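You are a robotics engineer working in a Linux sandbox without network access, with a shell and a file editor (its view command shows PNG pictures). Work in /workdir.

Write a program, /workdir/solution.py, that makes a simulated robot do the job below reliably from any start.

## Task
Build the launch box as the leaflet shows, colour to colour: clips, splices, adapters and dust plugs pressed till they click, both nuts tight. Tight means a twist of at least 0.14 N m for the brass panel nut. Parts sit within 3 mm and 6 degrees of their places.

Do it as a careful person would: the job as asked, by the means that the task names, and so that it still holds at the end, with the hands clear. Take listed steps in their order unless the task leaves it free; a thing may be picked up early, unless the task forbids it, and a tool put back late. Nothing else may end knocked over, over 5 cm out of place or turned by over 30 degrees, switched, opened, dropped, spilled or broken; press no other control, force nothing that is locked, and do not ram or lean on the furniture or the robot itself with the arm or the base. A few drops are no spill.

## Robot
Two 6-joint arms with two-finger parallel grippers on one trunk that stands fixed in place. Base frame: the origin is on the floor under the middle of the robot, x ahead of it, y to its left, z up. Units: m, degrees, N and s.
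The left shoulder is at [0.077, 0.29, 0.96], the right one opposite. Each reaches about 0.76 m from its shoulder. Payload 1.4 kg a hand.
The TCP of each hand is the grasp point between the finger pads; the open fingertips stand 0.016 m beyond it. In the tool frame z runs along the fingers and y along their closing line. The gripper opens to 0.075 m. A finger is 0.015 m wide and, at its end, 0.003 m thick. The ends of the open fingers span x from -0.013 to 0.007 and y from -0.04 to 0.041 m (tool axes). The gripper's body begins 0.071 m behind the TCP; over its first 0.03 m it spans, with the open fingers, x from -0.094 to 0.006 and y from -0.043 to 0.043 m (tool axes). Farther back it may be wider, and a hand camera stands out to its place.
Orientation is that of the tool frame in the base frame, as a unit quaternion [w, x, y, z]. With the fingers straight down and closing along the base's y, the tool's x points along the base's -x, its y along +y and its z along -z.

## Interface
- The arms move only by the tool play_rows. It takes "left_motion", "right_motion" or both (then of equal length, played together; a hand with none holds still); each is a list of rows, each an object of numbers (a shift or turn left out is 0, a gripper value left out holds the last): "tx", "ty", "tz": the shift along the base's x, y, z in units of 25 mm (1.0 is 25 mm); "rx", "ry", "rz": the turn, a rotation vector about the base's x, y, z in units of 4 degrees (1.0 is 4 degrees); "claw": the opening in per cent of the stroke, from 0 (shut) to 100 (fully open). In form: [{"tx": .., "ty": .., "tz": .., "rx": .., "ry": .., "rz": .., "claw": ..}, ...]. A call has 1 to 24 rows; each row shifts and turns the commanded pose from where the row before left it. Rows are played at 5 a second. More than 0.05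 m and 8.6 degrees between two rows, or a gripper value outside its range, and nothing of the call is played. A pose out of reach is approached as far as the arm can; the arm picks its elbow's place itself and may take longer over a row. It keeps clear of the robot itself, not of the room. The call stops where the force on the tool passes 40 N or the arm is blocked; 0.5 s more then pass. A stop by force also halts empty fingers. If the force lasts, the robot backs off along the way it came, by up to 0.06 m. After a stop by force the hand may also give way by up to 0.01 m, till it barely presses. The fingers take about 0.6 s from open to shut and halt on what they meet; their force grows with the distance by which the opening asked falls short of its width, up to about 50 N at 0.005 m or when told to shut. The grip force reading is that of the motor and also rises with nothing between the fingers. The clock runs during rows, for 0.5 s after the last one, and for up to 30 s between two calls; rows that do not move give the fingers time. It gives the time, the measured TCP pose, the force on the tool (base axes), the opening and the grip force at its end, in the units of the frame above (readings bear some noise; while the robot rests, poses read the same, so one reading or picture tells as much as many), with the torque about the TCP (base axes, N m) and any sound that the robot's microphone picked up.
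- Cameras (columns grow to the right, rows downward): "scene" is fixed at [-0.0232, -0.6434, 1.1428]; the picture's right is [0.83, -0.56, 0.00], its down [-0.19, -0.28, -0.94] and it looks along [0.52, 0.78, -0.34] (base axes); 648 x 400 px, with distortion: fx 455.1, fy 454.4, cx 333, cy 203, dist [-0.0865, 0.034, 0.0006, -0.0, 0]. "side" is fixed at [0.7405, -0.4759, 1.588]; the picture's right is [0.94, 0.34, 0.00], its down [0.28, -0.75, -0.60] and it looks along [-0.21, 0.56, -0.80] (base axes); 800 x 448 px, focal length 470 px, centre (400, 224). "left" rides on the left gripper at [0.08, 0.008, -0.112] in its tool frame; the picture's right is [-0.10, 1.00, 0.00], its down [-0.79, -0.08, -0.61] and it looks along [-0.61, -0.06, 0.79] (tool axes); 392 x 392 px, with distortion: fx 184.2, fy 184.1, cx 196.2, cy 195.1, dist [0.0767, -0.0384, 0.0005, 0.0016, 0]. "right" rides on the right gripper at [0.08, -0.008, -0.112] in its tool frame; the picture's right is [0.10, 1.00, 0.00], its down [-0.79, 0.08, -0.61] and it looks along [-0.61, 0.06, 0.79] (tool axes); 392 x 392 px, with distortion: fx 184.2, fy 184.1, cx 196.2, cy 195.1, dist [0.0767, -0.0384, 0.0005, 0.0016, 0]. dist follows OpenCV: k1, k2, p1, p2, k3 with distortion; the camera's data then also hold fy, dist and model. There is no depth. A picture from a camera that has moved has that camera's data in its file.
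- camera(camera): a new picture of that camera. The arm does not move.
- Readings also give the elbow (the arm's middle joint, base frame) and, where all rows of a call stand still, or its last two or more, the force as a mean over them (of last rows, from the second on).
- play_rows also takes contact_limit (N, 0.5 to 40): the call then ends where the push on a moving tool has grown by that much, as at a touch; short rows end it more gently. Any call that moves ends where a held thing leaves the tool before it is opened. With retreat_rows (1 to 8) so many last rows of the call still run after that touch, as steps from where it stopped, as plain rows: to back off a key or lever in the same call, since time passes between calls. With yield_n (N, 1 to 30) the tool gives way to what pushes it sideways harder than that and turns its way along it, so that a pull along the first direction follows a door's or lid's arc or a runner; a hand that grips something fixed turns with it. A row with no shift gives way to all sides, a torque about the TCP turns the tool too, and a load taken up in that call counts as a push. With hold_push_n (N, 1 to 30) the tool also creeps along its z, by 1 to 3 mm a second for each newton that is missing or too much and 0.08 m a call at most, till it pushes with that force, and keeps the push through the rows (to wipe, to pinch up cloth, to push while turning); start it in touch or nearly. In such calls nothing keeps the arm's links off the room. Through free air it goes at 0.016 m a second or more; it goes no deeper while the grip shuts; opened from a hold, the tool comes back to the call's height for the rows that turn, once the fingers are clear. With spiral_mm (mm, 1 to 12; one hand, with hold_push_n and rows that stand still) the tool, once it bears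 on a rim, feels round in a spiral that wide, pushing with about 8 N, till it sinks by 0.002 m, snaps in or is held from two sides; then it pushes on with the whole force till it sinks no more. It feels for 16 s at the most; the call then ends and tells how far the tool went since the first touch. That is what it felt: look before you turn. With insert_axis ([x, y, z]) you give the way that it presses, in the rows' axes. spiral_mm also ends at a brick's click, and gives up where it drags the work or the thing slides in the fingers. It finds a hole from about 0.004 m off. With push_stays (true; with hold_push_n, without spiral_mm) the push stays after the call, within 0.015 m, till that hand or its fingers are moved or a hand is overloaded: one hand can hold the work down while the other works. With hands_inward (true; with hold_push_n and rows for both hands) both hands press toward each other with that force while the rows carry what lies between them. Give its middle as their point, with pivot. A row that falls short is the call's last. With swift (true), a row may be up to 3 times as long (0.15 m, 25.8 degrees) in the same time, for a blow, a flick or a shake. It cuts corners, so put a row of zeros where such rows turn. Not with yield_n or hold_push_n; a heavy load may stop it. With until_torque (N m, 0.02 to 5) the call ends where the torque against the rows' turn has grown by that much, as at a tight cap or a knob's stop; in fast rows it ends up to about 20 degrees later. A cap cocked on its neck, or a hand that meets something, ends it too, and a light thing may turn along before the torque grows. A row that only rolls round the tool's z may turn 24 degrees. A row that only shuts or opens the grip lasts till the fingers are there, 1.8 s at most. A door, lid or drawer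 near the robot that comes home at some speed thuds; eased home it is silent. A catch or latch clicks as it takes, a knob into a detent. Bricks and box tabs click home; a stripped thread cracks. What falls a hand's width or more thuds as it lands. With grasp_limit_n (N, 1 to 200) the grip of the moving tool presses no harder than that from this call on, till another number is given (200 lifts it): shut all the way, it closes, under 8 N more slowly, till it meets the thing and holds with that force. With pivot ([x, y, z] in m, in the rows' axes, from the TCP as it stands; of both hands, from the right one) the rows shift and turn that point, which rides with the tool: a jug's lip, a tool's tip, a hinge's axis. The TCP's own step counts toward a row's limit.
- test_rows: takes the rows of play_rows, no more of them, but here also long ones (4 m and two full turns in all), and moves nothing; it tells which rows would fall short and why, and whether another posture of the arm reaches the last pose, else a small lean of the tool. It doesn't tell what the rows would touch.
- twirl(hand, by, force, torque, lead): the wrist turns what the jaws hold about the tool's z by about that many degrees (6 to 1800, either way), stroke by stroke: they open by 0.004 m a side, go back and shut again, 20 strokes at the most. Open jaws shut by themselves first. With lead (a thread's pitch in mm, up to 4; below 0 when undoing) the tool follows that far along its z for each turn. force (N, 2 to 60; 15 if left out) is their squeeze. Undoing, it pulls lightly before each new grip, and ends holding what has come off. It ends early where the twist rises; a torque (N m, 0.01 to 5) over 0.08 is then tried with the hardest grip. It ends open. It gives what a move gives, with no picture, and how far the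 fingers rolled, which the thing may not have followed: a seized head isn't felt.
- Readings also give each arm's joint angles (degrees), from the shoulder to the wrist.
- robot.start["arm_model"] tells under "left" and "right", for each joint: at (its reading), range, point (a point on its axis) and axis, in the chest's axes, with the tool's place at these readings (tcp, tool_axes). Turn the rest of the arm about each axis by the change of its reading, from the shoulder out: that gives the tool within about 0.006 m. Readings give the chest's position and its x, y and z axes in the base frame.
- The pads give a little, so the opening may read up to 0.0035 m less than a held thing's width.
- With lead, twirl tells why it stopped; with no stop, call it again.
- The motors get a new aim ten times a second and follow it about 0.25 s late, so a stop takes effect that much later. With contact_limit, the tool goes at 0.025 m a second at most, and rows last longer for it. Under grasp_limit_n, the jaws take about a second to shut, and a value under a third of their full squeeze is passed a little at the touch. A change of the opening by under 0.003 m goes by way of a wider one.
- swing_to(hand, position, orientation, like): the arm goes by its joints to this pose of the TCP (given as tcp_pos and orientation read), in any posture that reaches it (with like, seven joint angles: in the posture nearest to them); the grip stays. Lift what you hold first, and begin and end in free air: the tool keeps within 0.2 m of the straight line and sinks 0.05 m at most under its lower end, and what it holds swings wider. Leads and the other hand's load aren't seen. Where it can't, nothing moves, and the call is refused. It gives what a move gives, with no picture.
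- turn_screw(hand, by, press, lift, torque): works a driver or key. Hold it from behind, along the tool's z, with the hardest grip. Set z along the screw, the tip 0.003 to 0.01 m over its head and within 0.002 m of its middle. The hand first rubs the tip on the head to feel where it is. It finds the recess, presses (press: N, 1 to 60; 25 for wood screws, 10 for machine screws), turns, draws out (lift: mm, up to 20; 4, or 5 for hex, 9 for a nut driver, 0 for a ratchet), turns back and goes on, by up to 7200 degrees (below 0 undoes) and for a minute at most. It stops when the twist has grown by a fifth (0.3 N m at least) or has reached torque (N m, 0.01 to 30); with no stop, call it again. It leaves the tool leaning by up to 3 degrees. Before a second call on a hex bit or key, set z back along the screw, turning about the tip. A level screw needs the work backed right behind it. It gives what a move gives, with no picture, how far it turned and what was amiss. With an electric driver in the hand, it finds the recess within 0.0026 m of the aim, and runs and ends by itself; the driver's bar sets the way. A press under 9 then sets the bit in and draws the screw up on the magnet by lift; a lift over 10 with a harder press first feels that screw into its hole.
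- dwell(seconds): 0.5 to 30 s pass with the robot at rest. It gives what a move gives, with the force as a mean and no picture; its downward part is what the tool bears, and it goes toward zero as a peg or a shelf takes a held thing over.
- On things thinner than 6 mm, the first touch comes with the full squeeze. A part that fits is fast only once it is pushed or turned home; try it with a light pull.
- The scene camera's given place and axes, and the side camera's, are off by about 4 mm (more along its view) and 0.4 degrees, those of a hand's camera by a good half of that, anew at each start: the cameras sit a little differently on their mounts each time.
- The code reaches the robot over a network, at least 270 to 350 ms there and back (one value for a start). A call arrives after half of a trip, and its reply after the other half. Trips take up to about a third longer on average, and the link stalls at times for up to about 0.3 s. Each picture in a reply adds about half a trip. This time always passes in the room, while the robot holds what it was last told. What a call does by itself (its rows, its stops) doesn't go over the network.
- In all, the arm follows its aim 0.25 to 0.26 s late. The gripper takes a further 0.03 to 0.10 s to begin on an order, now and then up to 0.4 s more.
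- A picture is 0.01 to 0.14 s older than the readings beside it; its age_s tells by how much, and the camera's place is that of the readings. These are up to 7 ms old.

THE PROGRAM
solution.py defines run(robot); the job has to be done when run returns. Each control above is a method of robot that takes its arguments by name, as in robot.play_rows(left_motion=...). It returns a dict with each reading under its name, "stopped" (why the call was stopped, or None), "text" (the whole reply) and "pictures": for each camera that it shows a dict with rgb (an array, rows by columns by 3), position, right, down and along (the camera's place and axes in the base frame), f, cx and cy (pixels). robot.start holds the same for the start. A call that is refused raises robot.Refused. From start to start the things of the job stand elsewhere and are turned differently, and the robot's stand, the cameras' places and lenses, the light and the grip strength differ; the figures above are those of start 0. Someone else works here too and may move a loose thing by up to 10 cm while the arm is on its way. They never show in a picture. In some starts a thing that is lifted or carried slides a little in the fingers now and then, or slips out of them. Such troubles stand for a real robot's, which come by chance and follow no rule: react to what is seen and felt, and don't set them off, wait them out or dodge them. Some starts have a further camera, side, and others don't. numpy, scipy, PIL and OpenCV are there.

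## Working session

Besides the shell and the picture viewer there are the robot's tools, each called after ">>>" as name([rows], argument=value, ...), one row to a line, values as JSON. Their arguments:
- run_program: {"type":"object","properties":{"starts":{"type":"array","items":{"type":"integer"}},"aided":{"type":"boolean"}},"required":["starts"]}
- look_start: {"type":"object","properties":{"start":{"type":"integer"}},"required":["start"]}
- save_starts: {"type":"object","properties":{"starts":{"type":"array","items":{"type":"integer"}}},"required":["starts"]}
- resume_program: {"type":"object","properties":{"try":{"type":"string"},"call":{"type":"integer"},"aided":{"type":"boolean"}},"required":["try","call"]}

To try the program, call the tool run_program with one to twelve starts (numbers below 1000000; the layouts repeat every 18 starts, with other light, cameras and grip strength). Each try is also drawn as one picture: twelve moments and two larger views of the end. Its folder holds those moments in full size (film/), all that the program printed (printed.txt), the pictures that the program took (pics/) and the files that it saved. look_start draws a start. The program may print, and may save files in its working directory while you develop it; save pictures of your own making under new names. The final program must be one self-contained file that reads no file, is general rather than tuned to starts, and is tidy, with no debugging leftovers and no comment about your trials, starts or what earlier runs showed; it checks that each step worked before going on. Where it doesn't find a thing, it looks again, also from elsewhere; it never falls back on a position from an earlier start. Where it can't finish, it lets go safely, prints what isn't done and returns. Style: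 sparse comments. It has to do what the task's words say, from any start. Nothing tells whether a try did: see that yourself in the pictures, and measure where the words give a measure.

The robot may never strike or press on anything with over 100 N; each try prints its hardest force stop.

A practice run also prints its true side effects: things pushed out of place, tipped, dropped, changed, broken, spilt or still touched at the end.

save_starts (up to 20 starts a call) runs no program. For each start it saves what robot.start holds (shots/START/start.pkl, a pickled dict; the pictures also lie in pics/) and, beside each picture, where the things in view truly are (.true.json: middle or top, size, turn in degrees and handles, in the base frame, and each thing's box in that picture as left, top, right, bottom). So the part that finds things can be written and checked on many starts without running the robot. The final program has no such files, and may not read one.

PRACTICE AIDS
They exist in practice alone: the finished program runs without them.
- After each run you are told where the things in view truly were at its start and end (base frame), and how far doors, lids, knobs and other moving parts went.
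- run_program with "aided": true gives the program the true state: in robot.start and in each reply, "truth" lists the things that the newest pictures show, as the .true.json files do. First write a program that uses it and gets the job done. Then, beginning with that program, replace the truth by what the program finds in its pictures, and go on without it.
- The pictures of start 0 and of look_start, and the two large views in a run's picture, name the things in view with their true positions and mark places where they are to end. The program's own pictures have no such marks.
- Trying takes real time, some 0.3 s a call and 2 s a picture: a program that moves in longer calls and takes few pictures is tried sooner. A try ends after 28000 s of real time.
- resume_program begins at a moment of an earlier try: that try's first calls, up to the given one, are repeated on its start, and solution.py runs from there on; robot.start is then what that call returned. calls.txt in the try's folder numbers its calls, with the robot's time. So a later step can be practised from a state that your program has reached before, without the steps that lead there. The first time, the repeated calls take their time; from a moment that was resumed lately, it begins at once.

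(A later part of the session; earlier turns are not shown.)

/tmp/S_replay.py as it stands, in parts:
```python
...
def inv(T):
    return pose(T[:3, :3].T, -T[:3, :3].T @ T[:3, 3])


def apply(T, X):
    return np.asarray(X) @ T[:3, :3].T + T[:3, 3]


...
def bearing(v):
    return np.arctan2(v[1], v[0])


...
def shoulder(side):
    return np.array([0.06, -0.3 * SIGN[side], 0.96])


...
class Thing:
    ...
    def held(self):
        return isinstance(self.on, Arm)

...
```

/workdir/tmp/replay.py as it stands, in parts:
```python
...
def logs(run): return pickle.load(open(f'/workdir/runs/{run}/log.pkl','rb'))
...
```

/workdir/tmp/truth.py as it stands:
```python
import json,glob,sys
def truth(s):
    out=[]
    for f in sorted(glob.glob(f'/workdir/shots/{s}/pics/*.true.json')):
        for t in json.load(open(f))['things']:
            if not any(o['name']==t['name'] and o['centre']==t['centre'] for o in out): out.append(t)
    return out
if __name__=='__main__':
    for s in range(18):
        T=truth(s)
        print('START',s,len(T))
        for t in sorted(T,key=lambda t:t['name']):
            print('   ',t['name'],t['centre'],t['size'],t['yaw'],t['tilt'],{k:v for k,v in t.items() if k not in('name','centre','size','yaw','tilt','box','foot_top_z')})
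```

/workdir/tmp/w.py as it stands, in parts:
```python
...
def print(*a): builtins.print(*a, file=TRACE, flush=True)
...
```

```bash
cd /workdir && awk '/do splice 1/{f=1} /do nut 1/{f=0} f' runs/031_start10/trace.txt | cut -c1-140
```

```text
  534 #404 do splice 1
  534 #404  inspect splice/7(596,213,0.7 y0 t0)
            -> True splice/7(595,214,0.0 y140 t0)
  541 #410  shift splice/7(595,214,0.0 y140 t0)
  541 #410   take left splice/7(595,214,0.0 y140 t0) G(c1.1 p20 o22)
             -> width 4.2 grip [ 0.4   0.45 -0.95 -0.    0.09 -2.24]
  579 #443   set_down left 
  591 #450  inspect splice/7(366,553,0.0 y-137 t0)
            -> True splice/7(365,553,0.0 y45 t0)
  598 #454  take left splice/7(365,553,0.0 y45 t0) G(c3.6 p0 o22)
            -> width 5.4 grip [ 3.42  0.65  0.88 -0.02 -1.41  1.29]
  617 #469  fit splice 1
         touch 1 aim [0. 0.] at [0.43 0.51] out [ 0.19 -0.98] rot [ 0.19 -0.45  0.59] sunk 3.8 F [-3.5  0.1  2.5] J6 -97
  ! 490 swing_to None ['heard: snap']
  ! 491 swing_to None ['heard: pop']
  648 #493 do splice 2
  648 #493  inspect splice/7(426,-61,-1.6 y0 t0)
            -> True splice/7(428,-62,0.0 y128 t90)
  680 #519  shift splice/7(428,-62,0.0 y128 t90)
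  680 #519   take left splice/7(428,-62,0.0 y128 t90) G(c11.5 p43 o57)
Trying again: the fingers have missed the splice.
  713 #545 do splice 2
  713 #545  bring_case 
  713 #545   locate case/None(469,213,0.0 y-87 t0)
  718 #549  inspect splice/7(424,-61,-1.1 y127 t90)
            -> True splice/7(427,-61,0.0 y146 t0)
  729 #557  shift splice/7(427,-61,0.0 y146 t0)
  729 #557   take left splice/7(427,-61,0.0 y146 t0) G(c3.7 p20 o22)
Trying again: the fingers have missed the splice.
  749 #573 do splice 2
  749 #573  bring_case 
  749 #573   locate case/None(469,211,0.0 y-87 t0)
  753 #575  inspect splice/7(425,-61,-0.1 y146 t0)
            -> True splice/7(429,-58,0.0 y143 t0)
  772 #592  shift splice/7(429,-58,0.0 y143 t0)
  772 #592   take right splice/7(429,-58,0.0 y143 t0) G(c5.7 p0 o22)
             -> width 6.0 grip [ 1.15  0.04 -0.99 -0.   -0.02  0.05]
  812 #620   set_down right 
  830 #631  inspect splice/7(355,-13,0.0 y-1 t0)
            -> True splice/7(355,-13,0.0 y-1 t90)
  846 #640  shift splice/7(355,-13,0.0 y-1 t90)
  846 #640   take left splice/7(355,-13,0.0 y-1 t90) G(c3.9 p28 o54)
Trying again: the fingers have missed the splice.
  890 #679 do splice 2
  890 #679  bring_case 
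  890 #679   locate case/None(469,211,0.0 y-87 t0)
  892 #681  inspect splice/7(355,-10,-0.3 y-2 t90)
            -> True splice/7(350,-16,0.0 y-1 t90)
  913 #700  shift splice/7(350,-16,0.0 y-1 t90)
  913 #700   take left splice/7(350,-16,0.0 y-1 t90) G(c4.8 p28 o55)
Trying again: the fingers have missed the splice.
  936 #720 do splice 2
  936 #720  bring_case 
  936 #720   locate case/None(470,214,0.0 y-87 t0)
  939 #722  inspect splice/7(350,-13,-0.4 y-0 t90)
            -> False splice/7(350,-13,-0.4 y-0 t90)
  945 #726  inspect splice/7(353,-49,-1.4 y0 t0)
            -> True splice/7(352,-50,0.0 y102 t90)
  952 #732  shift splice/7(352,-50,0.0 y102 t90)
  952 #732   take left splice/7(352,-50,0.0 y102 t90) G(c3.9 p28 o54)
             -> width 36.9 grip [ 0.03 -0.56  0.18 -0.09 -0.84  0.  ]
  968 #743   set_down left 
  986 #754  inspect splice/7(358,472,0.0 y-173 t0)
            -> True splice/7(358,472,0.0 y7 t0)
  993 #760  take left splice/7(358,472,0.0 y7 t0) G(c2.9 p0 o22)
            -> width 5.4 grip [ 0.23 -0.01  0.87  0.   -0.09 -0.96]
 1010 #773  fit splice 2
         touch 1 aim [0. 0.] at [-0.05 -0.39] out [-0.39  0.92] rot [-0.23  0.25  0.22] sunk 4.8 F [-0.3  0.5  1.7] J6 59
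         touch 2 aim [-0.01  0.5 ] at [ 2.17 -0.58] out [-0.39  0.92] rot [-0.78  0.14  0.55] sunk 3.1 F [-3.9  1.7  3.2] J6 59
         touch 3 aim [-0.26  0.75] at [ 0.09 -0.55] out [-0.38  0.93] rot [-1.03  0.05 -0.44] sunk 4.6 F [-2.1  0.8  1.6] J6 60
         touch 4 aim [-0.27  1.  ] at [1.75 0.53] out [-0.38  0.93] rot [-1.27  0.34 -0.09] sunk 3.0 F [-3.1  0.5  3.4] J6 60
         touch 5 aim [-0.76  0.99] at [-0.95 -0.68] out [-0.38  0.93] rot [-1.61  0.22 -0.4 ] sunk 5.1 F [-1.4  1.3  2.3] J6 60
 1130 #872 do panel
 1130 #872  locate panel/None(550,414,0.0 y-3 t0)
 1137 #878  take left panel/None(550,412,0.0 y-3 t0) G(c3.1 p20 o29)
            -> width 13.5 grip [ 1.67 -0.07  2.69 -0.56 -0.4   0.71]
 1156 #894  fit panel
         touch 1 aim [0. 0.] at [ 1.26 -1.7 ] out [-0.24  0.97] rot [ 0.04  0.01 -0.  ] sunk 0.5 F [-4.3  0.5  4.8] J6 74
         touch 2 aim [0. 0.] at [ 0.33 -0.14] out [-0.24  0.97] rot [-0.09  0.09 -0.03] sunk 0.5 F [-5.3 -0.2  3.3] J6 74
         touch 3 aim [-0.47  0.25] at [-2.18 -0.11] out [-0.24  0.97] rot [-0.28  0.01 -0.14] sunk 1.0 F [-5.5  1.5  4.3] J6 73
         touch 4 aim [-0.23  0.5 ] at [-2.28 -0.9 ] out [-0.24  0.97] rot [-0.59  0.06 -0.44] sunk 0.5 F [-5.8  2.5  4.3] J6 74
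         touch 5 aim [-0.23  0.5 ] at [-0.12 -0.89] out [-0.24  0.97] rot [-0.84  0.04 -0.04] sunk 0.7 F [-4.7  1.   4. ] J6 74
         touch 6 aim [0.   0.75] at [0.14 0.7 ] out [-0.24  0.97] rot [-0.62  0.01  0.13] sunk 0.7 F [-4.5  0.1  4.9] J6 74
         touch 7 aim [0.94 0.51] at [3.77 1.16] out [-0.24  0.97] rot [0.15 2.45 0.44] sunk 3.8 F [-6.1 -0.3  3. ] J6 73
         touch 8 aim [-0.23  0.25] at [-0.79 -0.09] out [-0.24  0.96] rot [-0.52  0.07  0.23] sunk 0.2 F [-8.  -0.2  3.9] J6 74
         touch 9 aim [-0.23  0.5 ] at [-2.07  0.22] out [-0.24  0.96] rot [-0.5   0.1  -0.03] sunk 0.8 F [-5.3  0.7  4.5] J6 74
         touch 10 aim [-0.23  0.5 ] at [0.48 0.23] out [-0.24  0.96] rot [-1.22  0.13  0.4 ] sunk 0.7 F [-4.8 -0.4  3.1] J6 74
         touch 11 aim [-0.45  1.25] at [-0.46  1.43] out [-0.23  0.97] rot [-0.94  0.09 -0.27] sunk 0.7 F [-4.6  0.1  5. ] J6 75
         touch 12 aim [ 0.  -1.5] at [ 0.79 -1.48] out [-0.24  0.97] rot [-1.85  0.04 -0.04] sunk 0.9 F [-5.   0.4  4.2] J6 75
         touch 13 aim [-0.23  0.75] at [-0.23  1.35] out [-0.24  0.96] rot [-0.92  0.08  0.18] sunk 0.6 F [-4.5 -0.1  4.5] J6 74
         touch 14 aim [-0.    0.25] at [0.34 1.35] out [-0.24  0.97] rot [-1.01  0.02  0.2 ] sunk 0.7 F [-5.7 -0.6  4. ] J6 74
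Trying again: the panel does not go in.
 1367 #1109 set_down left 
 1388 #1120 do panel
 1388 #1120  bring_case 
 1388 #1120   locate case/None(469,210,0.0 y-86 t0)
 1394 #1126  locate panel/None(473,523,0.0 y48 t0)
 1405 #1130  take left panel/None(472,524,0.0 y48 t0) G(c2.5 p10 o29)
            -> width 13.5 grip [ 0.33  0.04  0.19 -0.09 -0.38  0.07]
 1418 #1140  fit panel
         touch 1 aim [0. 0.] at [0.18 0.08] out [-0.26  0.96] rot [0.04 0.13 0.36] sunk 0.3 F [-4.4  3.2  4.1] J6 70
         touch 2 aim [-0.49 -0.25] at [-0.5   0.18] out [-0.26  0.96] rot [-0.16  0.07  0.15] sunk 0.1 F [-6.   1.7  5.1] J6 70
         touch 3 aim [ 0. -1.] at [ 0.28 -2.86] out [-0.26  0.96] rot [-1.21  0.04 -0.08] sunk 0.5 F [-5.5  0.6  3.1] J6 70
         touch 4 aim [0.25 1.  ] at [-0.71  0.81] out [-0.25  0.97] rot [-0.71  0.03 -0.23] sunk 0.6 F [-5.4  1.7  4.5] J6 70
         touch 5 aim [0.74 0.75] at [-0.17  1.76] out [-0.25  0.97] rot [-0.75  0.08 -0.21] sunk 0.2 F [-7.2  1.4  2.6] J6 70
         touch 6 aim [0.74 0.5 ] at [-0.66 -1.18] out [-0.26  0.97] rot [-1.71  0.03 -0.28] sunk 0.3 F [-5.5  1.3  4.4] J6 70
         touch 7 aim [0.74 0.5 ] at [-0.17  0.17] out [-0.26  0.96] rot [-1.41  0.08 -0.11] sunk 0.8 F [-2.5  1.1  3.8] J6 70
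         touch 8 aim [0.98 0.5 ] at [0.18 1.3 ] out [-0.26  0.96] rot [-0.96  0.13 -0.09] sunk 0.5 F [-5.5  1.8  4.4] J6 70
         touch 9 aim [1.23 0.01] at [-0.14  1.47] out [-0.26  0.96] rot [-1.01  0.15 -0.02] sunk 0.5 F [-5.9  2.1  4.7] J6 70
         touch 10 aim [ 0.99 -0.  ] at [-1.13  0.6 ] out [-0.26  0.96] rot [-1.11  0.11 -0.31] sunk 0.2 F [-4.8  2.3  3.7] J6 70
         touch 11 aim [ 0.99 -0.  ] at [-1.87  0.12] out [-0.26  0.96] rot [-0.92  0.07 -0.33] sunk 0.9 F [-4.2  1.1  4. ] J6 70
         touch 12 aim [ 0.99 -0.  ] at [-1.3   1.54] out [-0.26  0.96] rot [-0.84  0.09 -0.28] sunk 0.2 F [-5.8  1.8  2.9] J6 70
         touch 13 aim [0.99 0.  ] at [ 1.04 -2.48] out [-0.26  0.96] rot [-1.83  0.02 -0.04] sunk 0.3 F [-6.5  1.6  3.9] J6 70
         touch 14 aim [ 0.99 -0.  ] at [3.7  0.13] out [-0.25  0.97] rot [-0.84 -0.   -0.21] sunk 7.8 F [-2.9  0.4  1.6] J6 70
```

```bash
cd /workdir && cat src/e_plan.py
```

```text
# ---------------------------------------------------------------- where to look from and how to get there

def viewpoints(bench, arm, target, distances, unlike=None):
    """Poses from which the hand camera sees the target clear of the hand, the best first."""
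    ahead, options = bearing(target - arm.base), []
    for turn, pitch, gaze, distance in itertools.product(rad([0, -45, 45, -90, 90]), rad(range(-20, 51, 10)),
                                                         rad([2, 16]), distances):
        R = downward(ahead + turn, pitch)
        sight = R @ [-np.sin(gaze), 0, np.cos(gaze)]
        T = pose(R, target - distance * sight - R @ arm.camera[:3, 3])
        q = inverse(arm.side, T)
        angle = np.pi if unlike is None else norm(aligning(sight, unit(target - unlike.T[:3, 3])))
        if slack(q) > 6 and q[2] > rad(34) and T[2, 3] > TABLE + 0.06 and angle > rad(12):
            cost = distance / 0.05 + (np.arccos(-sight[2]) / rad(22)) ** 2 + abs(q - arm.q).max() / rad(100)
            options.append((cost + max(0.0, 28 - np.degrees(angle)) / 2, T))
    for _, T in sorted(options, key=lambda o: o[0]):
        X = apply(T, hand_points(STROKE))
        if (slack(arm.solve(T)) > 2 and all(clearance(X, t, 0.03) > 0.025 for t in bench.things)
                and bench.in_plain_sight(apply(T, arm.camera[:3, 3]), target, 0.012)):
            yield T


def calibration_poses(arm, target, count, rng):
    """Poses with widely different wrist angles that all show the target."""
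    out = []
    for _ in range(20000):
        R = rot(rad(rng.normal(0, 16, 3)) * [1, 1, 0]) @ downward(rng.uniform(-np.pi, np.pi))
        sight = R @ arm.camera[:3, :3] @ unit(np.array([rng.uniform(-0.5, 0.5), rng.uniform(-0.65, -0.25), 1]))
        T = pose(R, target - rng.uniform(0.2, 0.3) * sight - R @ arm.camera[:3, 3])
        q = inverse(arm.side, T)
        if slack(q) > 10 and q[2] > rad(42) and R[2, 2] < -0.75 and 0.86 < T[2, 3] < 0.97 and 0.3 < T[0, 3] < 0.62:
            out.append((q[5], T))
            if len(out) == 5 * count:
                break
    return [T for _, T in sorted(out, key=lambda o: o[0] * np.sign(0.01 - arm.q[5]))[2::5]]


def outline(thing):
    """Points all over a thing's underside, in its own frame."""
    if thing.kind in SHAPE:
        return thing.form.hull
    x, y = (np.linspace(-s / 2, s / 2, int(s / 0.02) + 2) for s in thing.form.size[:2])
    return np.array(list(itertools.product(x, y, [0.0])))


def route(bench, arm, goal, opening):
    """Joint vectors that lead to the goal over everything on the table."""
    end = arm.solve(goal)
    if slack(end) < 0:
        raise Trouble('a pose is out of reach')
    X = hand_points(opening)[::3]
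    if arm.load:
        X = np.r_[X, apply(arm.load.local, outline(arm.load))]

    def line(a, b):
        return list(np.linspace(a, b, int(abs((b - a) / rad([5, 6, 8, 8, 10, 20])).max()) + 2))

    def farthest(path):
        return max(apply(arm.tool_at(q, 0), X)[:, 0].max() for q in path)

    path = line(arm.q, end)
    if farthest(path) > max(0.67, farthest([arm.q, end]) + 0.01):
        via = np.r_[(arm.q[0] + end[0]) / 2, rad([40, 90, 50]), (arm.q[4:] + end[4:]) / 2]
        path = min(path, line(arm.q, via) + line(via, end)[1:], key=farthest)
    lifts = []
    for q in path:
        Y = apply(arm.tool_at(q, 0), X)
        floor = np.full(len(Y), TABLE + (0.11 if bench.case.local is None else 0.05))
        if bench.case.local is not None and not bench.case.held:
            floor[bench.case.spacing(Y) < 0.035] = TABLE + (0.1 if bench.shut else 0.08)
        lifts.append(max(0.0, (floor + (0.012 if arm.weight else 0) - Y[:, 2]).max()))
    stops = []
    for i, q in enumerate(path):
        lift = max(lifts[max(i - 1, 0):i + 2])
        high = inverse(arm.side, shifted(forward(arm.side, q), UP * lift))
        stops.append(high if slack(high) > 1 else q + FREE[1] * lift / tool_jacobian(arm.side, q)[2, 1])
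    return stops + [end]


# ---------------------------------------------------------------- the leaflet's steps

Step = namedtuple('Step', 'name kind hue frame seat')
# How far above its seat a part first meets it, and how far off it may be then (mm).
ENTRY = dict(spool=26.2, clip=7.8, splice=3, panel=8, nut=5.5, adapter=11, plug=7.6)
PLAY = dict(spool=0.9, clip=1.0, splice=1.5, panel=1.0, nut=1.6, adapter=0.7, plug=0.7)
STROKE_START, STROKE_ANGLE, THREAD = rad(-97), rad(205), rad(1620)


def leaflet():
    def at(xy, z):
        return pose(p=np.array([*xy, z]) * MM)

    return ([Step(f'{k} spool', 'spool', CLASS[k], 'case', at(xy, 4)) for k, xy in HUBS.items()]
            + [Step(f'clip on the {k} spool', 'clip', RED, 'case', at(xy, 30.5)) for k, xy in HUBS.items()]
            + [Step(f'splice {i + 1}', 'splice', PURPLE, 'case', at(xy, 16.5)) for i, xy in enumerate(CRADLES)]
            + [Step('panel', 'panel', None, 'case', at((0, 0), LEDGE))]
            + [Step(f'nut {i + 1}', 'nut', WARM, 'case', at(xy, 52.5)) for i, xy in enumerate(STUDS)]
            + [Step(f'{k} adapter', 'adapter', CLASS[k], 'panel', at(xy, -9)) for k, xy in PORTS.items()]
            + [Step(f'{k} dust plug', 'plug', CLASS[k], 'panel', at(xy, 9)) for k, xy in PORTS.items()])


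STEPS = leaflet()
PANEL_STEP = next(s for s in STEPS if s.kind == 'panel')


# ---------------------------------------------------------------- grasps and places

# Where the fingertips go (mm), the axis along which they close (None: any), width, length and a cost.
Hold = namedtuple('Hold', 'point axis width length cost')
HOLDS = dict(
    spool=[Hold((0, 0, 16), None, 56, 0, 0)],
    clip=[Hold((0, 0, 3), None, 23.7, 0, 0)],
    nut=[Hold((0, 0, 8), None, 21.2, 0, 0)],
    splice=[Hold((x, 0, 2), 1, 6.1, 25, abs(x) / 3) for x in (0, -9, 9)] + [Hold((0, 0, 1.5), 0, 37.8, 6, 3)],
    adapter=[Hold((0, 0, 16), 1, 11.2, 13, 0), Hold((0, 0, 16), 0, 13.1, 11, 1)],
    plug=[Hold((0, 0, 12), 1, 5.7, 11, 0), Hold((0, 0, 12), 0, 11.3, 6, 1.5)],
    panel=[Hold((0, 14, 12), 1, 13.3, 0, 0), Hold((0, 14, 16), 0, 65, 0, 2)],
    case=[Hold((0, y, 32), 1, 3, 0, 0) for y in (-66.5, 66.5)] + [Hold((x, 14, 32), 0, 3, 0, 1) for x in (-101.5, 101.5)])
LYING_HOLD = dict(spool=13, clip=6, nut=12, splice=3, adapter=21, plug=16)
Grasp = namedtuple('Grasp', 'cost tool grip opening width blocker')
Move = namedtuple('Move', 'cost arm grasp goal')


def hand_at(point, yaw, pitch, roll=0.0):
    """The tool's pose that has the pads over a point and their lowest corner level with it."""
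    R = downward(yaw, pitch) @ rot_z(roll)
    T = pose(R, point - R @ [np.interp(pitch, rad([-25, 0, 20, 55]), [-5, -1, 2, 11]) * MM, 0, TIP])
    return shifted(T, UP * (point[2] - apply(T, [[-5 * MM, 0, TIP], [6 * MM, 0, TIP]])[:, 2].min()))


def lowness(tool):
    """A cost for the nearness of the hand's body and camera to the table."""
    height = (BODY @ tool[2, :3]).min() + tool[2, 3] - TABLE
    return 4 * max(0.0, 1 - height / 0.012) ** 2 if height > MM else np.inf


def crowding(things, tool, opening):
    """A cost for the hand's nearness to things, and the loose part that is in its way."""
    fingers, body = np.split(apply(tool, hand_points(opening)), [len(FINGER_PAIR)])
    cost, blocker = 0.0 if fingers[:, 2].min() > TABLE + 0.5 * MM else np.inf, None
    for thing in things:
        over = np.maximum(thing.spacing(body), body[:, 2] - thing.hull[:, 2].max()).min()
        room = min(clearance(fingers, thing, 8 * MM), over - 2 * MM)
        cost += 6 * (1 - max(room, 0) / (8 * MM)) ** 2
        if room < 0.5 * MM:
            if thing.on or thing.kind not in SHAPE:
                return np.inf, None
            cost, blocker = cost + 20, thing
    return cost, blocker


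def attitudes(thing, distance, square):
    """The pitches and rolls of the hand to try, each with how far short of the hold it may stop."""
    if square and thing.kind in SHAPE:
        return [(0.0, 0.0, 0.0)]
    if distance < 0.66:
        pitches = [0, 10, 20, 28, 36, 43, 48, 53] + [-20, -30, -38] * int(tilt_of(thing.T) > rad(20))
        return itertools.product(rad(pitches), [0.0], [0.0])
    rolls = [0, -18, 18, -35, 35] if thing.kind in SHAPE else [0]
    return itertools.product(rad([40, 45, 49, 52, 54, 56, 58, 60, 62]), rad(rolls), np.arange(4) * 3 * MM)


def grasps(bench, arm, thing, count, square=False):
    """The cheapest ways to pick a thing up. Square ones close on its faces, a part's with an upright hand."""
    T, small, tilt, options = thing.T, thing.kind in SHAPE, tilt_of(thing.T), []
    for hold in HOLDS[thing.kind][:1 if square and small else None]:
        point, skews = apply(T, np.array(hold.point) * MM), rad([0, -15, 15, -30, 30] if small and not square else [0])
        if tilt > rad(20):
            point = apply(T, np.array([hold.point[0], 0, LYING_HOLD[thing.kind]]) * MM)
            point[2] = max(point[2] - 4 * MM, TABLE + thing.lift + 1.5 * MM)
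        out = (point - arm.base) * [1, 1, 0]
        if hold.axis is not None:
            axes = [T[:3, hold.axis]]
        elif np.sin(tilt) > 0.3:
            axes = [unit(np.cross(UP, T[:3, 2]))]
        else:
            axes, skews = [rot_z(bearing(out) + a)[:, 1] for a in rad(range(0, 180, 15))], [0]
        for axis, side, skew in itertools.product(axes, (-1, 1), skews):
            yaw = bearing(axis) - side * np.pi / 2 + skew
            if norm(out) > 0.66 and abs(wrap(yaw - bearing(out))) > rad(50) or norm(out) > 0.76:
                continue
            for pitch, roll, short in attitudes(thing, norm(out), square):
                tool = hand_at(point - short * unit(out), yaw, pitch, roll)
                turn = aligning(side * axis, tool[:3, 1])
                cost = hold.cost + (norm(turn) / rad(15)) ** 2 + (pitch / rad(35)) ** 2 + arm.strain(tool) + lowness(tool)
                cost += (short / MM / (2.7 if small else 5)) ** 2 + 5 * sum(apart(tool, F, 8 * MM, 25) < 1 for F in thing.failed)
                if cost < np.inf and norm(turn) < rad(42):
                    span = (hold.width + hold.length * np.sin(norm(turn))) * MM
                    options.append((cost, tool, inv(tool) @ turned(T, turn, point), span, hold.width * MM))
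    others = [t for t in bench.things if t is not thing and (t.kind != 'tray' or thing.lift < 3 * MM)]
    found = []
    for cost, tool, grip, span, width in sorted(options, key=lambda o: o[0])[:3 * count]:
        cost += 8 * (small and not bench.in_plain_sight(apply(tool, arm.camera[:3, 3]), thing.centre, 8 * MM))
        for opening, extra in ((min(span + 0.016, STROKE), 0), (min(span + 0.009, STROKE), 2)):
            near, blocker = crowding(others, tool, opening)
            if near < np.inf and clearance(apply(tool, hand_points(opening)), thing, MM) > 0.5 * MM:
                found.append(Grasp(cost + near + extra, tool, grip, opening, width, blocker))
            if near < 2:
                break
    return sorted(found, key=lambda g: g.cost)[:count]


def pinched(part, tool, grip):
    """A part's pose once the fingers have turned and drawn it into line."""
    T, closing = part.T, tool[:3, 1]
    turn = aligning(T[:3, :3] @ grip[1, :3], closing)
    if not part.form.lathed or norm(turn) > rad(10):
        T = turned(T, turn, apply(tool, [0, 0, TIP]))
    return shifted(T, closing * (closing @ (tool @ grip - T)[:3, 3]))


def seating(bench, arm, step, grip, width):
    """The cost of the best way round for a part in its seat, and that pose in the seat's frame."""
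    F, thing = getattr(bench, step.frame).T, FORM[step.kind]
    turns = [0] if step.kind == 'panel' else range(0, 360, 10 if thing.lathed else 180)
    fitted = [t for t in bench.frames + bench.on_show() if not t.held and t.kind != step.kind or t.on is bench.panel]
    options = []
    for seat in (step.seat @ pose(rot_z(rad(a))) for a in turns):
        tool = F @ seat @ inv(grip)
        cost = arm.strain(tool) + arm.strain(shifted(tool, UP * (ENTRY[step.kind] * MM + 0.03)))
        if cost < np.inf:
            roll = inverse(arm.side, inv(arm.trunk()) @ tool)[5] - arm.rig.x[5]
            if step.kind == 'nut':
                cost = ((roll - STROKE_START) / rad(5)) ** 2
            else:
                cost += 2 * np.exp(-(roll / rad(35)) ** 2) + norm((apply(tool, arm.camera[:3, 3]) - F[:3, 3])[:2]) / 0.06
            options.append((cost, seat, tool))
    best = np.inf, None
    for cost, seat, tool in sorted(options, key=lambda o: o[0]):
        if cost < best[0]:
            best = min(best, (cost + crowding(fitted, tool, width + 8 * MM)[0], seat), key=lambda o: o[0])
    return best


def direct(bench, arm, thing, step):
    """The best grasp with which the thing can go straight into its seat, or None."""
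    if thing.kind in SHAPE and (tilt_of(thing.T) > rad(6) or thing.lift > 3 * MM):
        return None
    options = grasps(bench, arm, thing, 1 if thing.kind in SHAPE else 20, square=True)
    options = [g._replace(cost=g.cost + seating(bench, arm, step, g.grip, g.width)[0]) for g in options]
    return min((g for g in options if g.cost < np.inf), key=lambda g: g.cost, default=None)


def places(bench, thing, rng, aside):
    """Random places for a thing, as x, y and yaw, with their costs; those of a part are for its middle."""
    base, small, count = shoulder('left'), thing.kind in SHAPE, 4000
    radius, ahead, yaw = rng.uniform([0.33, rad(-65), -np.pi], [0.62, rad(45), np.pi], (count, 3)).T
    if thing is bench.case:
        radius, ahead = rng.uniform([0.37, rad(-35)], [0.44, rad(35)], (count, 2)).T
        yaw = ahead + rng.choice([-0.5, 0.5], count) * np.pi + rng.normal(0, rad(15), count)
    xy = base[:2] + radius[:, None] * np.c_[np.cos(ahead), np.sin(ahead)]

    def laid_out(X):
        Z = (xy @ [1, 1j])[:, None] + np.exp(1j * yaw)[:, None] * (X[:, :2] @ [1, 1j])
        return np.dstack([Z.real, Z.imag, np.full(Z.shape, TABLE)])

    X, girth = (laid_out(np.zeros((1, 3))), thing.girth) if small else (laid_out(outline(thing)), 0.0)
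    cost = np.where(bench.from_edge(X).min(1) < girth + (0.035 if small else 0.012), np.inf, 0.0)
    for other in bench.things + bench.reserved:
        if other is not thing and not other.on:
            room = other.spacing(X).min(1) - girth
            movable = not small and (other.kind in SHAPE or other is bench.panel)
            cost += np.where(room > 0.015, 0, (12 if other is bench.panel else 3) if movable else np.inf)
            cost += np.clip(1 - room / (0.055 if other is bench.case else 0.04), 0, 1) ** 2 * (5 if small else 1.5)
    if thing is bench.case:
        seats = np.array([s.seat[:3, 3] for s in STEPS])
        reach = norm((laid_out(seats) - base)[..., :2], axis=2)
        cost += np.exp((reach.max(1) - 0.445) / 0.008) + np.exp((0.345 - reach.min(1)) / 0.008)
        cost += np.clip(0.22 - xy[:, 1], 0, None) / 0.04
    elif small:
        cost += np.where(radius < 0.45, ((radius - 0.39) / 0.06) ** 2, 8 + 30 * (radius - 0.45))
        cost += 3 * (aside & (xy[:, 1] < 0.35))
    else:
        cost += ((radius - 0.48) / 0.1) ** 2
    order = np.argsort(cost)[:min(np.isfinite(cost).sum(), 1200)]
    return np.c_[xy, yaw][order], cost[order]


def levelled(tool):
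    """The tool turned so that its closing line is level."""
    return turned(tool, aligning(tool[:3, 1], unit(tool[:3, 1] * [1, 1, 0])), tool[:3, 3])


def tiltings(thing, tool, grip):
    """Turns about the closing line that are worth making before a thing is set down, each with a cost."""
    T, axis = tool @ grip, tool[:3, 1]
    lean = np.arctan2(np.cross(UP, T[:3, 2]) @ axis, T[2, 2])
    if abs(T[:3, 2] @ axis) > 0.5:
        return [(0.0, 30)]
    if abs(lean) < rad(20):
        return [(-lean, 0)]
    foot = abs(np.cross(axis, T[:3, 2]) @ T[:3, :3])[:2] @ thing.form.half[0, :2]
    tipping = min(np.arctan2(foot, thing.form.middle[2]), rad(40))
    out = [(np.sign(lean) * share * tipping - lean, 5 * share ** 2) for share in (0, 0.3, 0.6)]
    return out + [(-np.sign(lean) * rad(75), 15) if abs(lean) > rad(135) else (0.0, 15)]


def prospect(bench, worker, thing, goal):
    """A cost for what remains to be done with a thing once it stands at the goal."""
    kept = thing.local, thing.on
    thing.local, thing.on = goal, None
    if thing.kind in SHAPE:
        thing.local = flat(goal[0, 3], goal[1, 3], yaw_of(goal))
        cost = min([8.0] + [0.5 * g.cost for g in grasps(bench, worker, thing, 1, square=True)])
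    else:
        grasp = bench.panel.local is not None and not bench.shut and direct(bench, worker, bench.panel, PANEL_STEP)
        cost = min(0.3 * grasp.cost if grasp else np.inf, 5 if thing is bench.case else 14)
    thing.local, thing.on = kept
    return cost


def transfer(bench, worker, holds, thing, rng, aside=False):
    """The best Move for a thing, by a random search over holds (an arm and a grasp) and places."""
    spots, costs = places(bench, thing, rng, aside)
    ways = sorted(((g.cost + extra, arm, g, rot(level[:3, 1] * turn) @ (level @ g.grip)[:3, :3], extra < 10)
                   for arm, g in holds for level in [levelled(g.tool)] for turn, extra in tiltings(thing, level, g.grip)),
                  key=lambda w: w[0])
    others = [t for t in bench.things if t is not thing and (thing.kind in SHAPE or t.kind not in SHAPE)]
    best, looks = Move(np.inf, None, None, None), 0
    for u, v in rng.random((4000 if ways and len(spots) else 0, 2)):
        cost, arm, grasp, R, upright = ways[int(len(ways) * u ** 1.5)]
        i = int(len(spots) * v ** 2.5)
        cost += costs[i] * (1 if upright else 0.2)
        if cost >= best.cost or looks > 40:
            continue
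        R = rot_z(spots[i, 2] - bearing(R[:, 0] if upright else R[:, 2])) @ R
        goal = pose(R, np.r_[spots[i, :2] - (R @ thing.form.middle)[:2], TABLE - (thing.form.hull @ R[2]).min()])
        drop = max(0.0, TABLE + 1.1 * MM - apply(goal @ inv(grasp.grip), hand_points(grasp.width + 0.012))[:, 2].min())
        goal = shifted(goal, UP * drop)
        tool = goal @ inv(grasp.grip)
        cost += arm.strain(tool) + lowness(tool) + drop / MM
        if not upright:
            home = arm.base - goal[:3, 3]
            cost += (wrap(spots[i, 2] - bearing(home)) / rad(30)) ** 2 + ((norm(home[:2]) - 0.46) / 0.06) ** 2
        if cost < best.cost:
            cost += arm.strain(shifted(tool, UP * 0.04)) + crowding(others, tool, grasp.width + 0.012)[0]
        if cost < best.cost and upright:
            cost, looks = cost + prospect(bench, worker, thing, goal), looks + 1
        if cost < best.cost:
            best = Move(cost, arm, grasp, goal)
    if best.arm is None:
        raise Trouble(f'no way to move the {thing.kind}')
    return best


def next_offset(tried, play):
    """The offset most likely to find a hole that was missed at those tried (mm)."""
    grid = np.mgrid[-3:3.1:0.25, -3:3.1:0.25].reshape(2, -1).T
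    belief = (1 + norm(grid, axis=1) ** 2 / 2) ** -2.5
    for miss in tried:
        belief *= 1 - 0.9 * np.exp(-(norm(grid - miss, axis=1) / play) ** 4)
    return grid[np.argmax(np.exp(-(norm(grid[:, None] - grid, axis=2) / play) ** 2) @ belief)]
```

```bash
cd /workdir && grep -h "pop" runs/0[23]*/trace.txt | wc -l; grep -l "pop" runs/0[23]*/trace.txt; cd tmp && cat > t58.py <<'E'
from replay import *
base=shoulder('left')
for s in sys.argv[2:]:
    L=logs('031_start'+s); seq=[]; out=[]
    for l in L:
        w=l['tag'].split(); held=[t for t in l.get('things',[]) if t[3]=='held']
        if w[-1] in('seat_frame','fit') and held and held[0][0] in sys.argv[1] and l.get('spot'):
            k,M,sc=l['spot'][0]; F=l['T']@M
            if not seq: F0=F; P=l['tool'][:3,3]; q0=l['q'][0]; loc=apply(inv(F0),P)
            X=apply(F,loc); err=np.degrees(bearing(X-base)-bearing(P-base))
            seq.append('[q%+.2f est%+.2f true%+.2f z%.0f]'%(np.degrees(l['q'][0]-q0),np.degrees(l['lash'][0]),np.degrees(l['lash'][0])-err,1e3*(l['tool'][2,3]-P[2]))); name=' '.join(w[:2])
        elif seq: print(s,name,' '.join(seq)); seq=[]
E
python3 t58.py "clip splice nut" 9 1 4 10 13 | cut -c1-330
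```

```text
1
runs/031_start10/trace.txt
9 clip on [q+0.00 est+0.17 true+0.17 z0] [q-0.76 est+0.17 true+0.07 z-27] [q-0.81 est+0.17 true+0.09 z-41]
9 clip on [q+0.00 est+0.17 true+0.17 z0] [q-0.69 est+0.15 true+0.05 z-27] [q-0.71 est+0.17 true-0.00 z-38]
9 splice 1 [q+0.00 est+0.16 true+0.16 z0] [q-0.46 est+0.17 true+0.20 z-41] [q-0.57 est+0.17 true+0.12 z-52]
9 splice 2 [q+0.00 est+0.08 true+0.08 z0] [q+0.09 est-0.17 true-0.17 z-43] [q-0.34 est+0.17 true+0.16 z-53]
9 nut 1 [q+0.00 est+0.14 true+0.14 z0] [q+1.01 est+0.14 true+0.16 z-19] [q+1.35 est+0.14 true+0.14 z-24] [q+1.41 est+0.17 true+0.13 z-24] [q+1.02 est+0.17 true+0.39 z-24] [q+1.07 est+0.17 true+0.17 z-24] [q+0.62 est+0.17 true+0.47 z-15] [q+0.91 est+0.10 true+0.20 z-25]
1 clip on [q+0.00 est-0.17 true-0.17 z0] [q+0.44 est-0.17 true+0.34 z-22] [q-0.01 est-0.17 true+0.28 z-30] [q-0.60 est+0.17 true+0.32 z-30]
1 clip on [q+0.00 est+0.17 true+0.17 z0] [q-0.56 est+0.17 true+0.43 z-25] [q-0.34 est+0.17 true+0.11 z-37]
1 splice 1 [q+0.00 est-0.17 true-0.17 z0] [q+0.37 est-0.17 true-0.13 z-41] [q-0.26 est-0.17 true+0.20 z-54]
1 splice 2 [q+0.00 est+0.17 true+0.17 z0] [q+0.61 est+0.17 true+0.51 z-44] [q+0.38 est+0.16 true+0.48 z-55]
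1 nut 1 [q+0.00 est+0.17 true+0.17 z0] [q+0.62 est+0.17 true+0.15 z-20] [q+0.61 est+0.17 true+0.21 z-26] [q+0.02 est+0.17 true+0.37 z-26]
1 nut 1 [q+0.00 est+0.17 true+0.17 z0] [q+0.15 est+0.17 true+0.23 z-19] [q-0.04 est+0.17 true+0.44 z-26]
4 clip on [q+0.00 est-0.17 true-0.17 z0] [q-0.16 est+0.17 true-0.01 z-28] [q+0.00 est-0.01 true+0.01 z-30] [q+0.29 est-0.16 true-0.09 z-20] [q-0.39 est+0.02 true+0.09 z-30] [q+0.11 est-0.17 true-0.01 z-21] [q+0.11 est-0.17 true-0.07 z-30]
4 clip on [q+0.00 est-0.16 true-0.16 z0] [q+0.13 est+0.17 true+0.18 z-21] [q+0.71 est-0.16 true-0.20 z-31]
4 splice 1 [q+0.00 est-0.17 true-0.17 z0] [q+0.10 est+0.01 true+0.10 z-41] [q+0.63 est-0.17 true-0.23 z-53]
4 splice 2 [q+0.00 est-0.15 true-0.15 z0] [q-0.12 est+0.17 true+0.08 z-45] [q+0.04 est+0.17 true+0.10 z-57]
4 nut 1 [q+0.00 est-0.14 true-0.14 z0] [q+0.51 est-0.16 true-0.19 z-22] [q+0.59 est-0.10 true-0.26 z-25]
4 nut 2 [q+0.00 est-0.09 true-0.09 z0] [q+0.09 est-0.11 true-0.13 z-20]
4 nut 2 [q+0.00 est-0.12 true-0.12 z0] [q+0.46 est-0.11 true-0.07 z-21]
4 nut 2 [q+0.00 est-0.03 true-0.03 z0] [q+0.71 est-0.15 true-0.02 z-17]
4 nut 2 [q+0.00 est-0.15 true-0.15 z0] [q+0.46 est-0.09 true-0.17 z-19]
4 nut 2 [q+0.00 est-0.05 true-0.05 z0] [q+0.45 est-0.11 true-0.04 z-17] [q+0.08 est+0.11 true+0.36 z-26]
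10 clip on [q+0.00 est+0.15 true+0.15 z0] [q+0.13 est-0.17 true-0.15 z-23] [q+0.00 est-0.17 true-0.13 z-37]
10 clip on [q+0.00 est+0.17 true+0.17 z0] [q-0.66 est+0.17 true+0.19 z-28] [q-0.36 est-0.17 true-0.15 z-33] [q-0.81 est+0.17 true+0.15 z-39]
10 splice 1 [q+0.00 est-0.06 true-0.06 z0] [q-0.15 est-0.17 true-0.42 z-43] [q-0.64 est+0.17 true-0.10 z-52]
10 splice 2 [q+0.00 est+0.17 true+0.17 z0] [q+0.07 est-0.17 true-0.08 z-44] [q-0.52 est+0.17 true+0.17 z-53] [q-0.14 est-0.13 true-0.10 z-40] [q+0.11 est-0.15 true-0.02 z-52] [q-0.16 est-0.17 true-0.14 z-41] [q-0.33 est+0.17 true+0.20 z-53] [q+0.04 est-0.17 true-0.15 z-41] [q+0.21 est-0.17 true-0.10 z-53] [q-0.03 est-0.17 true-0
10 nut 1 [q+0.00 est+0.13 true+0.13 z0] [q-0.28 est+0.17 true+0.13 z-21] [q-0.30 est+0.12 true+0.09 z-28]
10 nut 2 [q+0.00 est-0.17 true-0.17 z0] [q+0.25 est-0.17 true-0.22 z-20] [q+0.37 est-0.17 true-0.18 z-26]
13 clip on [q+0.00 est-0.17 true-0.17 z0] [q+0.46 est-0.17 true-0.19 z-25] [q+0.38 est-0.17 true-0.36 z-38]
13 clip on [q+0.00 est-0.17 true-0.17 z0] [q+0.03 est-0.17 true-0.10 z-22] [q+0.12 est-0.17 true-0.13 z-35]
13 splice 1 [q+0.00 est-0.17 true-0.17 z0] [q+0.18 est+0.16 true+0.26 z-44] [q+0.71 est-0.17 true-0.04 z-55]
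13 splice 2 [q+0.00 est-0.17 true-0.17 z0] [q+0.48 est-0.07 true+0.20 z-42] [q+0.60 est-0.17 true-0.13 z-50] [q+0.27 est+0.14 true+0.26 z-41] [q-0.02 est+0.06 true+0.23 z-50] [q+0.57 est-0.17 true-0.02 z-42] [q+0.56 est-0.17 true-0.04 z-52]
13 nut 1 [q+0.00 est-0.17 true-0.17 z0] [q+0.45 est-0.17 true-0.24 z-19] [q+0.49 est-0.17 true-0.17 z-25]
13 nut 2 [q+0.00 est-0.17 true-0.17 z0] [q+0.65 est-0.17 true-0.21 z-21] [q+0.94 est-0.17 true-0.22 z-27]
```

```bash
cd /workdir && for s in 11 6; do awk '/do splice 2/{f=1} /do panel/{f=0} f' runs/031_start$s/trace.txt | grep -v "bring_case\|locate case\| do \| shift" | cut -c1-120; echo; done; for s in 12 14; do grep -B4 -A9 "missed the splice" runs/031_start$s/trace.txt | grep -v "bring_case\|locate case\| do \| shift"| cut -c1-120; done
```

```text
  936 #708  inspect splice/7(441,111,-2.0 y0 t0)
            -> False splice/7(441,111,-2.0 y0 t0)
  950 #720  inspect splice/7(439,166,6.8 y0 t0)
            -> True splice/7(439,165,0.0 y147 t117)
  957 #724   take left splice/7(439,165,0.0 y147 t117) G(c19.4 p0 o50)
Trying again: the fingers have missed the splice.
 1002 #762  inspect splice/7(439,165,0.0 y147 t117)
            -> True splice/7(436,161,0.0 y-44 t90)
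 1011 #768   take right splice/7(436,161,0.0 y-44 t90) G(c14.5 p43 o57)
  ! 781 swing_to stopped (right hand): the force on the tool passed its limit at 42 N (the readings are from after the s
  ! 789 swing_to F [-0.5  0.8 -0.6] [-10.1 -23.7  24.2]
  ! 790 swing_to stopped (right hand): the force on the tool passed its limit at 40 N (the readings are from after the s
 1066 #800  inspect splice/7(433,160,-0.4 y-45 t90)
            -> True splice/7(435,161,0.0 y136 t0)
 1073 #804   take right splice/7(435,161,0.0 y136 t0) G(c12.4 p48 o28)
Trying again: the splice is not where it was.
 1127 #836  inspect splice/7(435,160,-0.3 y136 t0)
            -> True splice/7(435,160,0.0 y135 t0)
 1134 #840   take right splice/7(435,160,0.0 y135 t0) G(c10.3 p43 o35)
             -> width 5.9 grip [-1.1   0.    1.57 -0.    0.13  0.  ]
 1174 #866   set_down right 
 1190 #877  inspect splice/7(444,121,0.0 y52 t0)
            -> True splice/7(447,123,0.0 y52 t0)
 1206 #883  take left splice/7(447,123,0.0 y52 t0) G(c3.1 p0 o22)
Trying again: the fingers have missed the splice.
 1242 #913  inspect splice/7(447,124,-0.0 y52 t0)
            -> True splice/7(447,124,0.0 y51 t0)
 1247 #917  take left splice/7(447,124,0.0 y51 t0) G(c7.2 p0 o15)
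Trying again: the fingers have missed the splice.
 1273 #936  inspect splice/7(446,124,-0.0 y51 t0)
            -> True splice/7(447,124,0.0 y-129 t90)
 1283 #942   take left splice/7(447,124,0.0 y-129 t90) G(c9.1 p20 o57)
 1318 #972  inspect splice/7(448,123,0.0 y-128 t90)
            -> True splice/7(448,124,0.0 y52 t0)
 1332 #985  take left splice/7(448,124,0.0 y52 t0) G(c8.1 p0 o22)
Trying again: the fingers have missed the splice.
 1378 #1026  inspect splice/7(447,124,0.0 y52 t0)
            -> True splice/7(447,125,0.0 y52 t0)
 1394 #1041  take left splice/7(447,125,0.0 y52 t0) G(c10.2 p0 o22)
Giving up: the fingers have missed the splice.
Not done: splice 2, panel, nut 1, nut 2, blue adapter, green adapter, beige adapter, teal adapter, blue dust plug, green
END t 1425 calls 1061 cpu 49 pics 181

  790 #576  inspect splice/7(441,-20,11.0 y0 t0)
            -> True splice/7(442,-19,14.8 y1 t0)
  811 #594   take left splice/7(442,-19,14.8 y1 t0) G(c0.7 p10 o22)
Trying again: the fingers have missed the splice.
  842 #615  inspect splice/7(439,-19,14.6 y0 t0)
            -> True splice/7(443,-18,10.9 y1 t0)
  850 #619   take left splice/7(443,-18,10.9 y1 t0) G(c1.3 p36 o22)
             -> width 15.2 grip [ 1.07 -2.18  3.44  0.01 -0.35 -2.08]
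  872 #636   set_down left 
  897 #657  inspect splice/7(449,221,0.0 y44 t0)
            -> True splice/7(446,217,0.0 y45 t0)
  909 #665  take left splice/7(446,217,0.0 y45 t0) G(c3.0 p0 o22)
            weak case 0.61 pic 134
  931 #681  inspect splice/7(451,222,0.3 y45 t0)
            -> True splice/7(446,218,0.0 y45 t0)
  937 #685  take left splice/7(446,218,0.0 y45 t0) G(c8.0 p0 o22)
  959 #703  inspect splice/7(451,221,0.3 y45 t0)
            -> True splice/7(446,217,0.0 y45 t0)
  966 #707  take left splice/7(446,217,0.0 y45 t0) G(c13.0 p0 o22)
  987 #725  inspect splice/7(451,221,0.3 y45 t0)
            -> True splice/7(446,217,0.0 y45 t0)
  994 #729  take left splice/7(446,217,0.0 y45 t0) G(c18.0 p0 o22)
 1015 #747  inspect splice/7(452,221,0.3 y44 t0)
            -> True splice/7(446,217,0.0 y45 t0)
 1021 #751  take left splice/7(446,217,0.0 y45 t0) G(c23.0 p0 o22)
            -> width 15.8 grip [-3.36 -3.14 -2.06 -0.01  0.88 -1.71]
 1042 #769  fit splice 2
  ! 775 swing_to F [-8.5  0.3 33.1] [-0.2  0.3  1.1]
  ! 776 swing_to stopped (left hand): the force on the tool passed its limit at 44 N (the readings are from after the st
            weak case 0.60 pic 159
            weak case 0.55 pic 160
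Trying again: the case is not where it was.
 1066 #787 set_down left 
 1090 #805  inspect splice/7(442,227,0.0 y47 t0)
            -> True splice/7(436,225,0.0 y48 t0)
 1097 #809  take left splice/7(436,225,0.0 y48 t0) G(c3.0 p0 o22)
 1121 #828  inspect splice/7(441,228,0.3 y48 t0)
            -> True splice/7(436,224,0.0 y48 t0)
 1130 #834  take left splice/7(436,224,0.0 y48 t0) G(c8.0 p0 o22)
            -> width 15.8 grip [-0.58 -2.23 -1.58 -0.    0.32 -1.8 ]
 1151 #850  fit splice 2
  ! 858 swing_to F [-13.9  -1.1  34. ] [ 0.4  0.5 -0.7]
  ! 859 swing_to stopped (left hand): the force on the tool passed its limit at 44 N (the readings are from after the st
            weak case 0.67 pic 175
            weak case 0.54 pic 176
Giving up: the case is not where it was.
Not done: splice 2, panel, nut 1, nut 2, blue adapter, green adapter, beige adapter, teal adapter, blue dust plug, green
 1185 #879 set_down left 
END t 1210 calls 895 cpu 43 pics 178

  722 #548  inspect splice/7(403,-29,-2.4 y0 t0)
            -> True splice/7(405,-29,0.0 y138 t0)
  728 #552  take left splice/7(405,-29,0.0 y138 t0) G(c4.2 p0 o22)
Trying again: the fingers have missed the splice.
  766 #583  inspect splice/7(404,-29,-0.0 y137 t0)
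            -> True splice/7(405,-29,0.0 y137 t0)
  780 #595  take left splice/7(405,-29,0.0 y137 t0) G(c9.2 p0 o22)
            -> width 5.6 grip [-0.71  1.13  2.23 -0.01  0.66 -2.54]
  799 #610  fit splice 1
         touch 1 aim [0. 0.] at [ 0.63 -1.21] out [-0.18 -0.98] rot [ 0.21 -0.07 -0.63] sunk 3.5 F [0.  1.3 3.5] J6 -73
  614 #459  inspect splice/7(691,28,-1.6 y0 t0)
            -> True splice/7(691,27,0.0 y44 t0)
  624 #467   take left splice/7(691,27,0.0 y44 t0) G(c8.6 p52 o55)
Trying again: the fingers have missed the splice.
  648 #484  inspect splice/7(691,28,-1.2 y44 t0)
            -> True splice/7(689,24,0.0 y19 t0)
  654 #488   take left splice/7(689,24,0.0 y19 t0) G(c9.1 p52 o35)
             -> width 5.6 grip [ 2.03 -0.   -1.92  0.   -0.29  0.  ]
  686 #510   set_down left 
```

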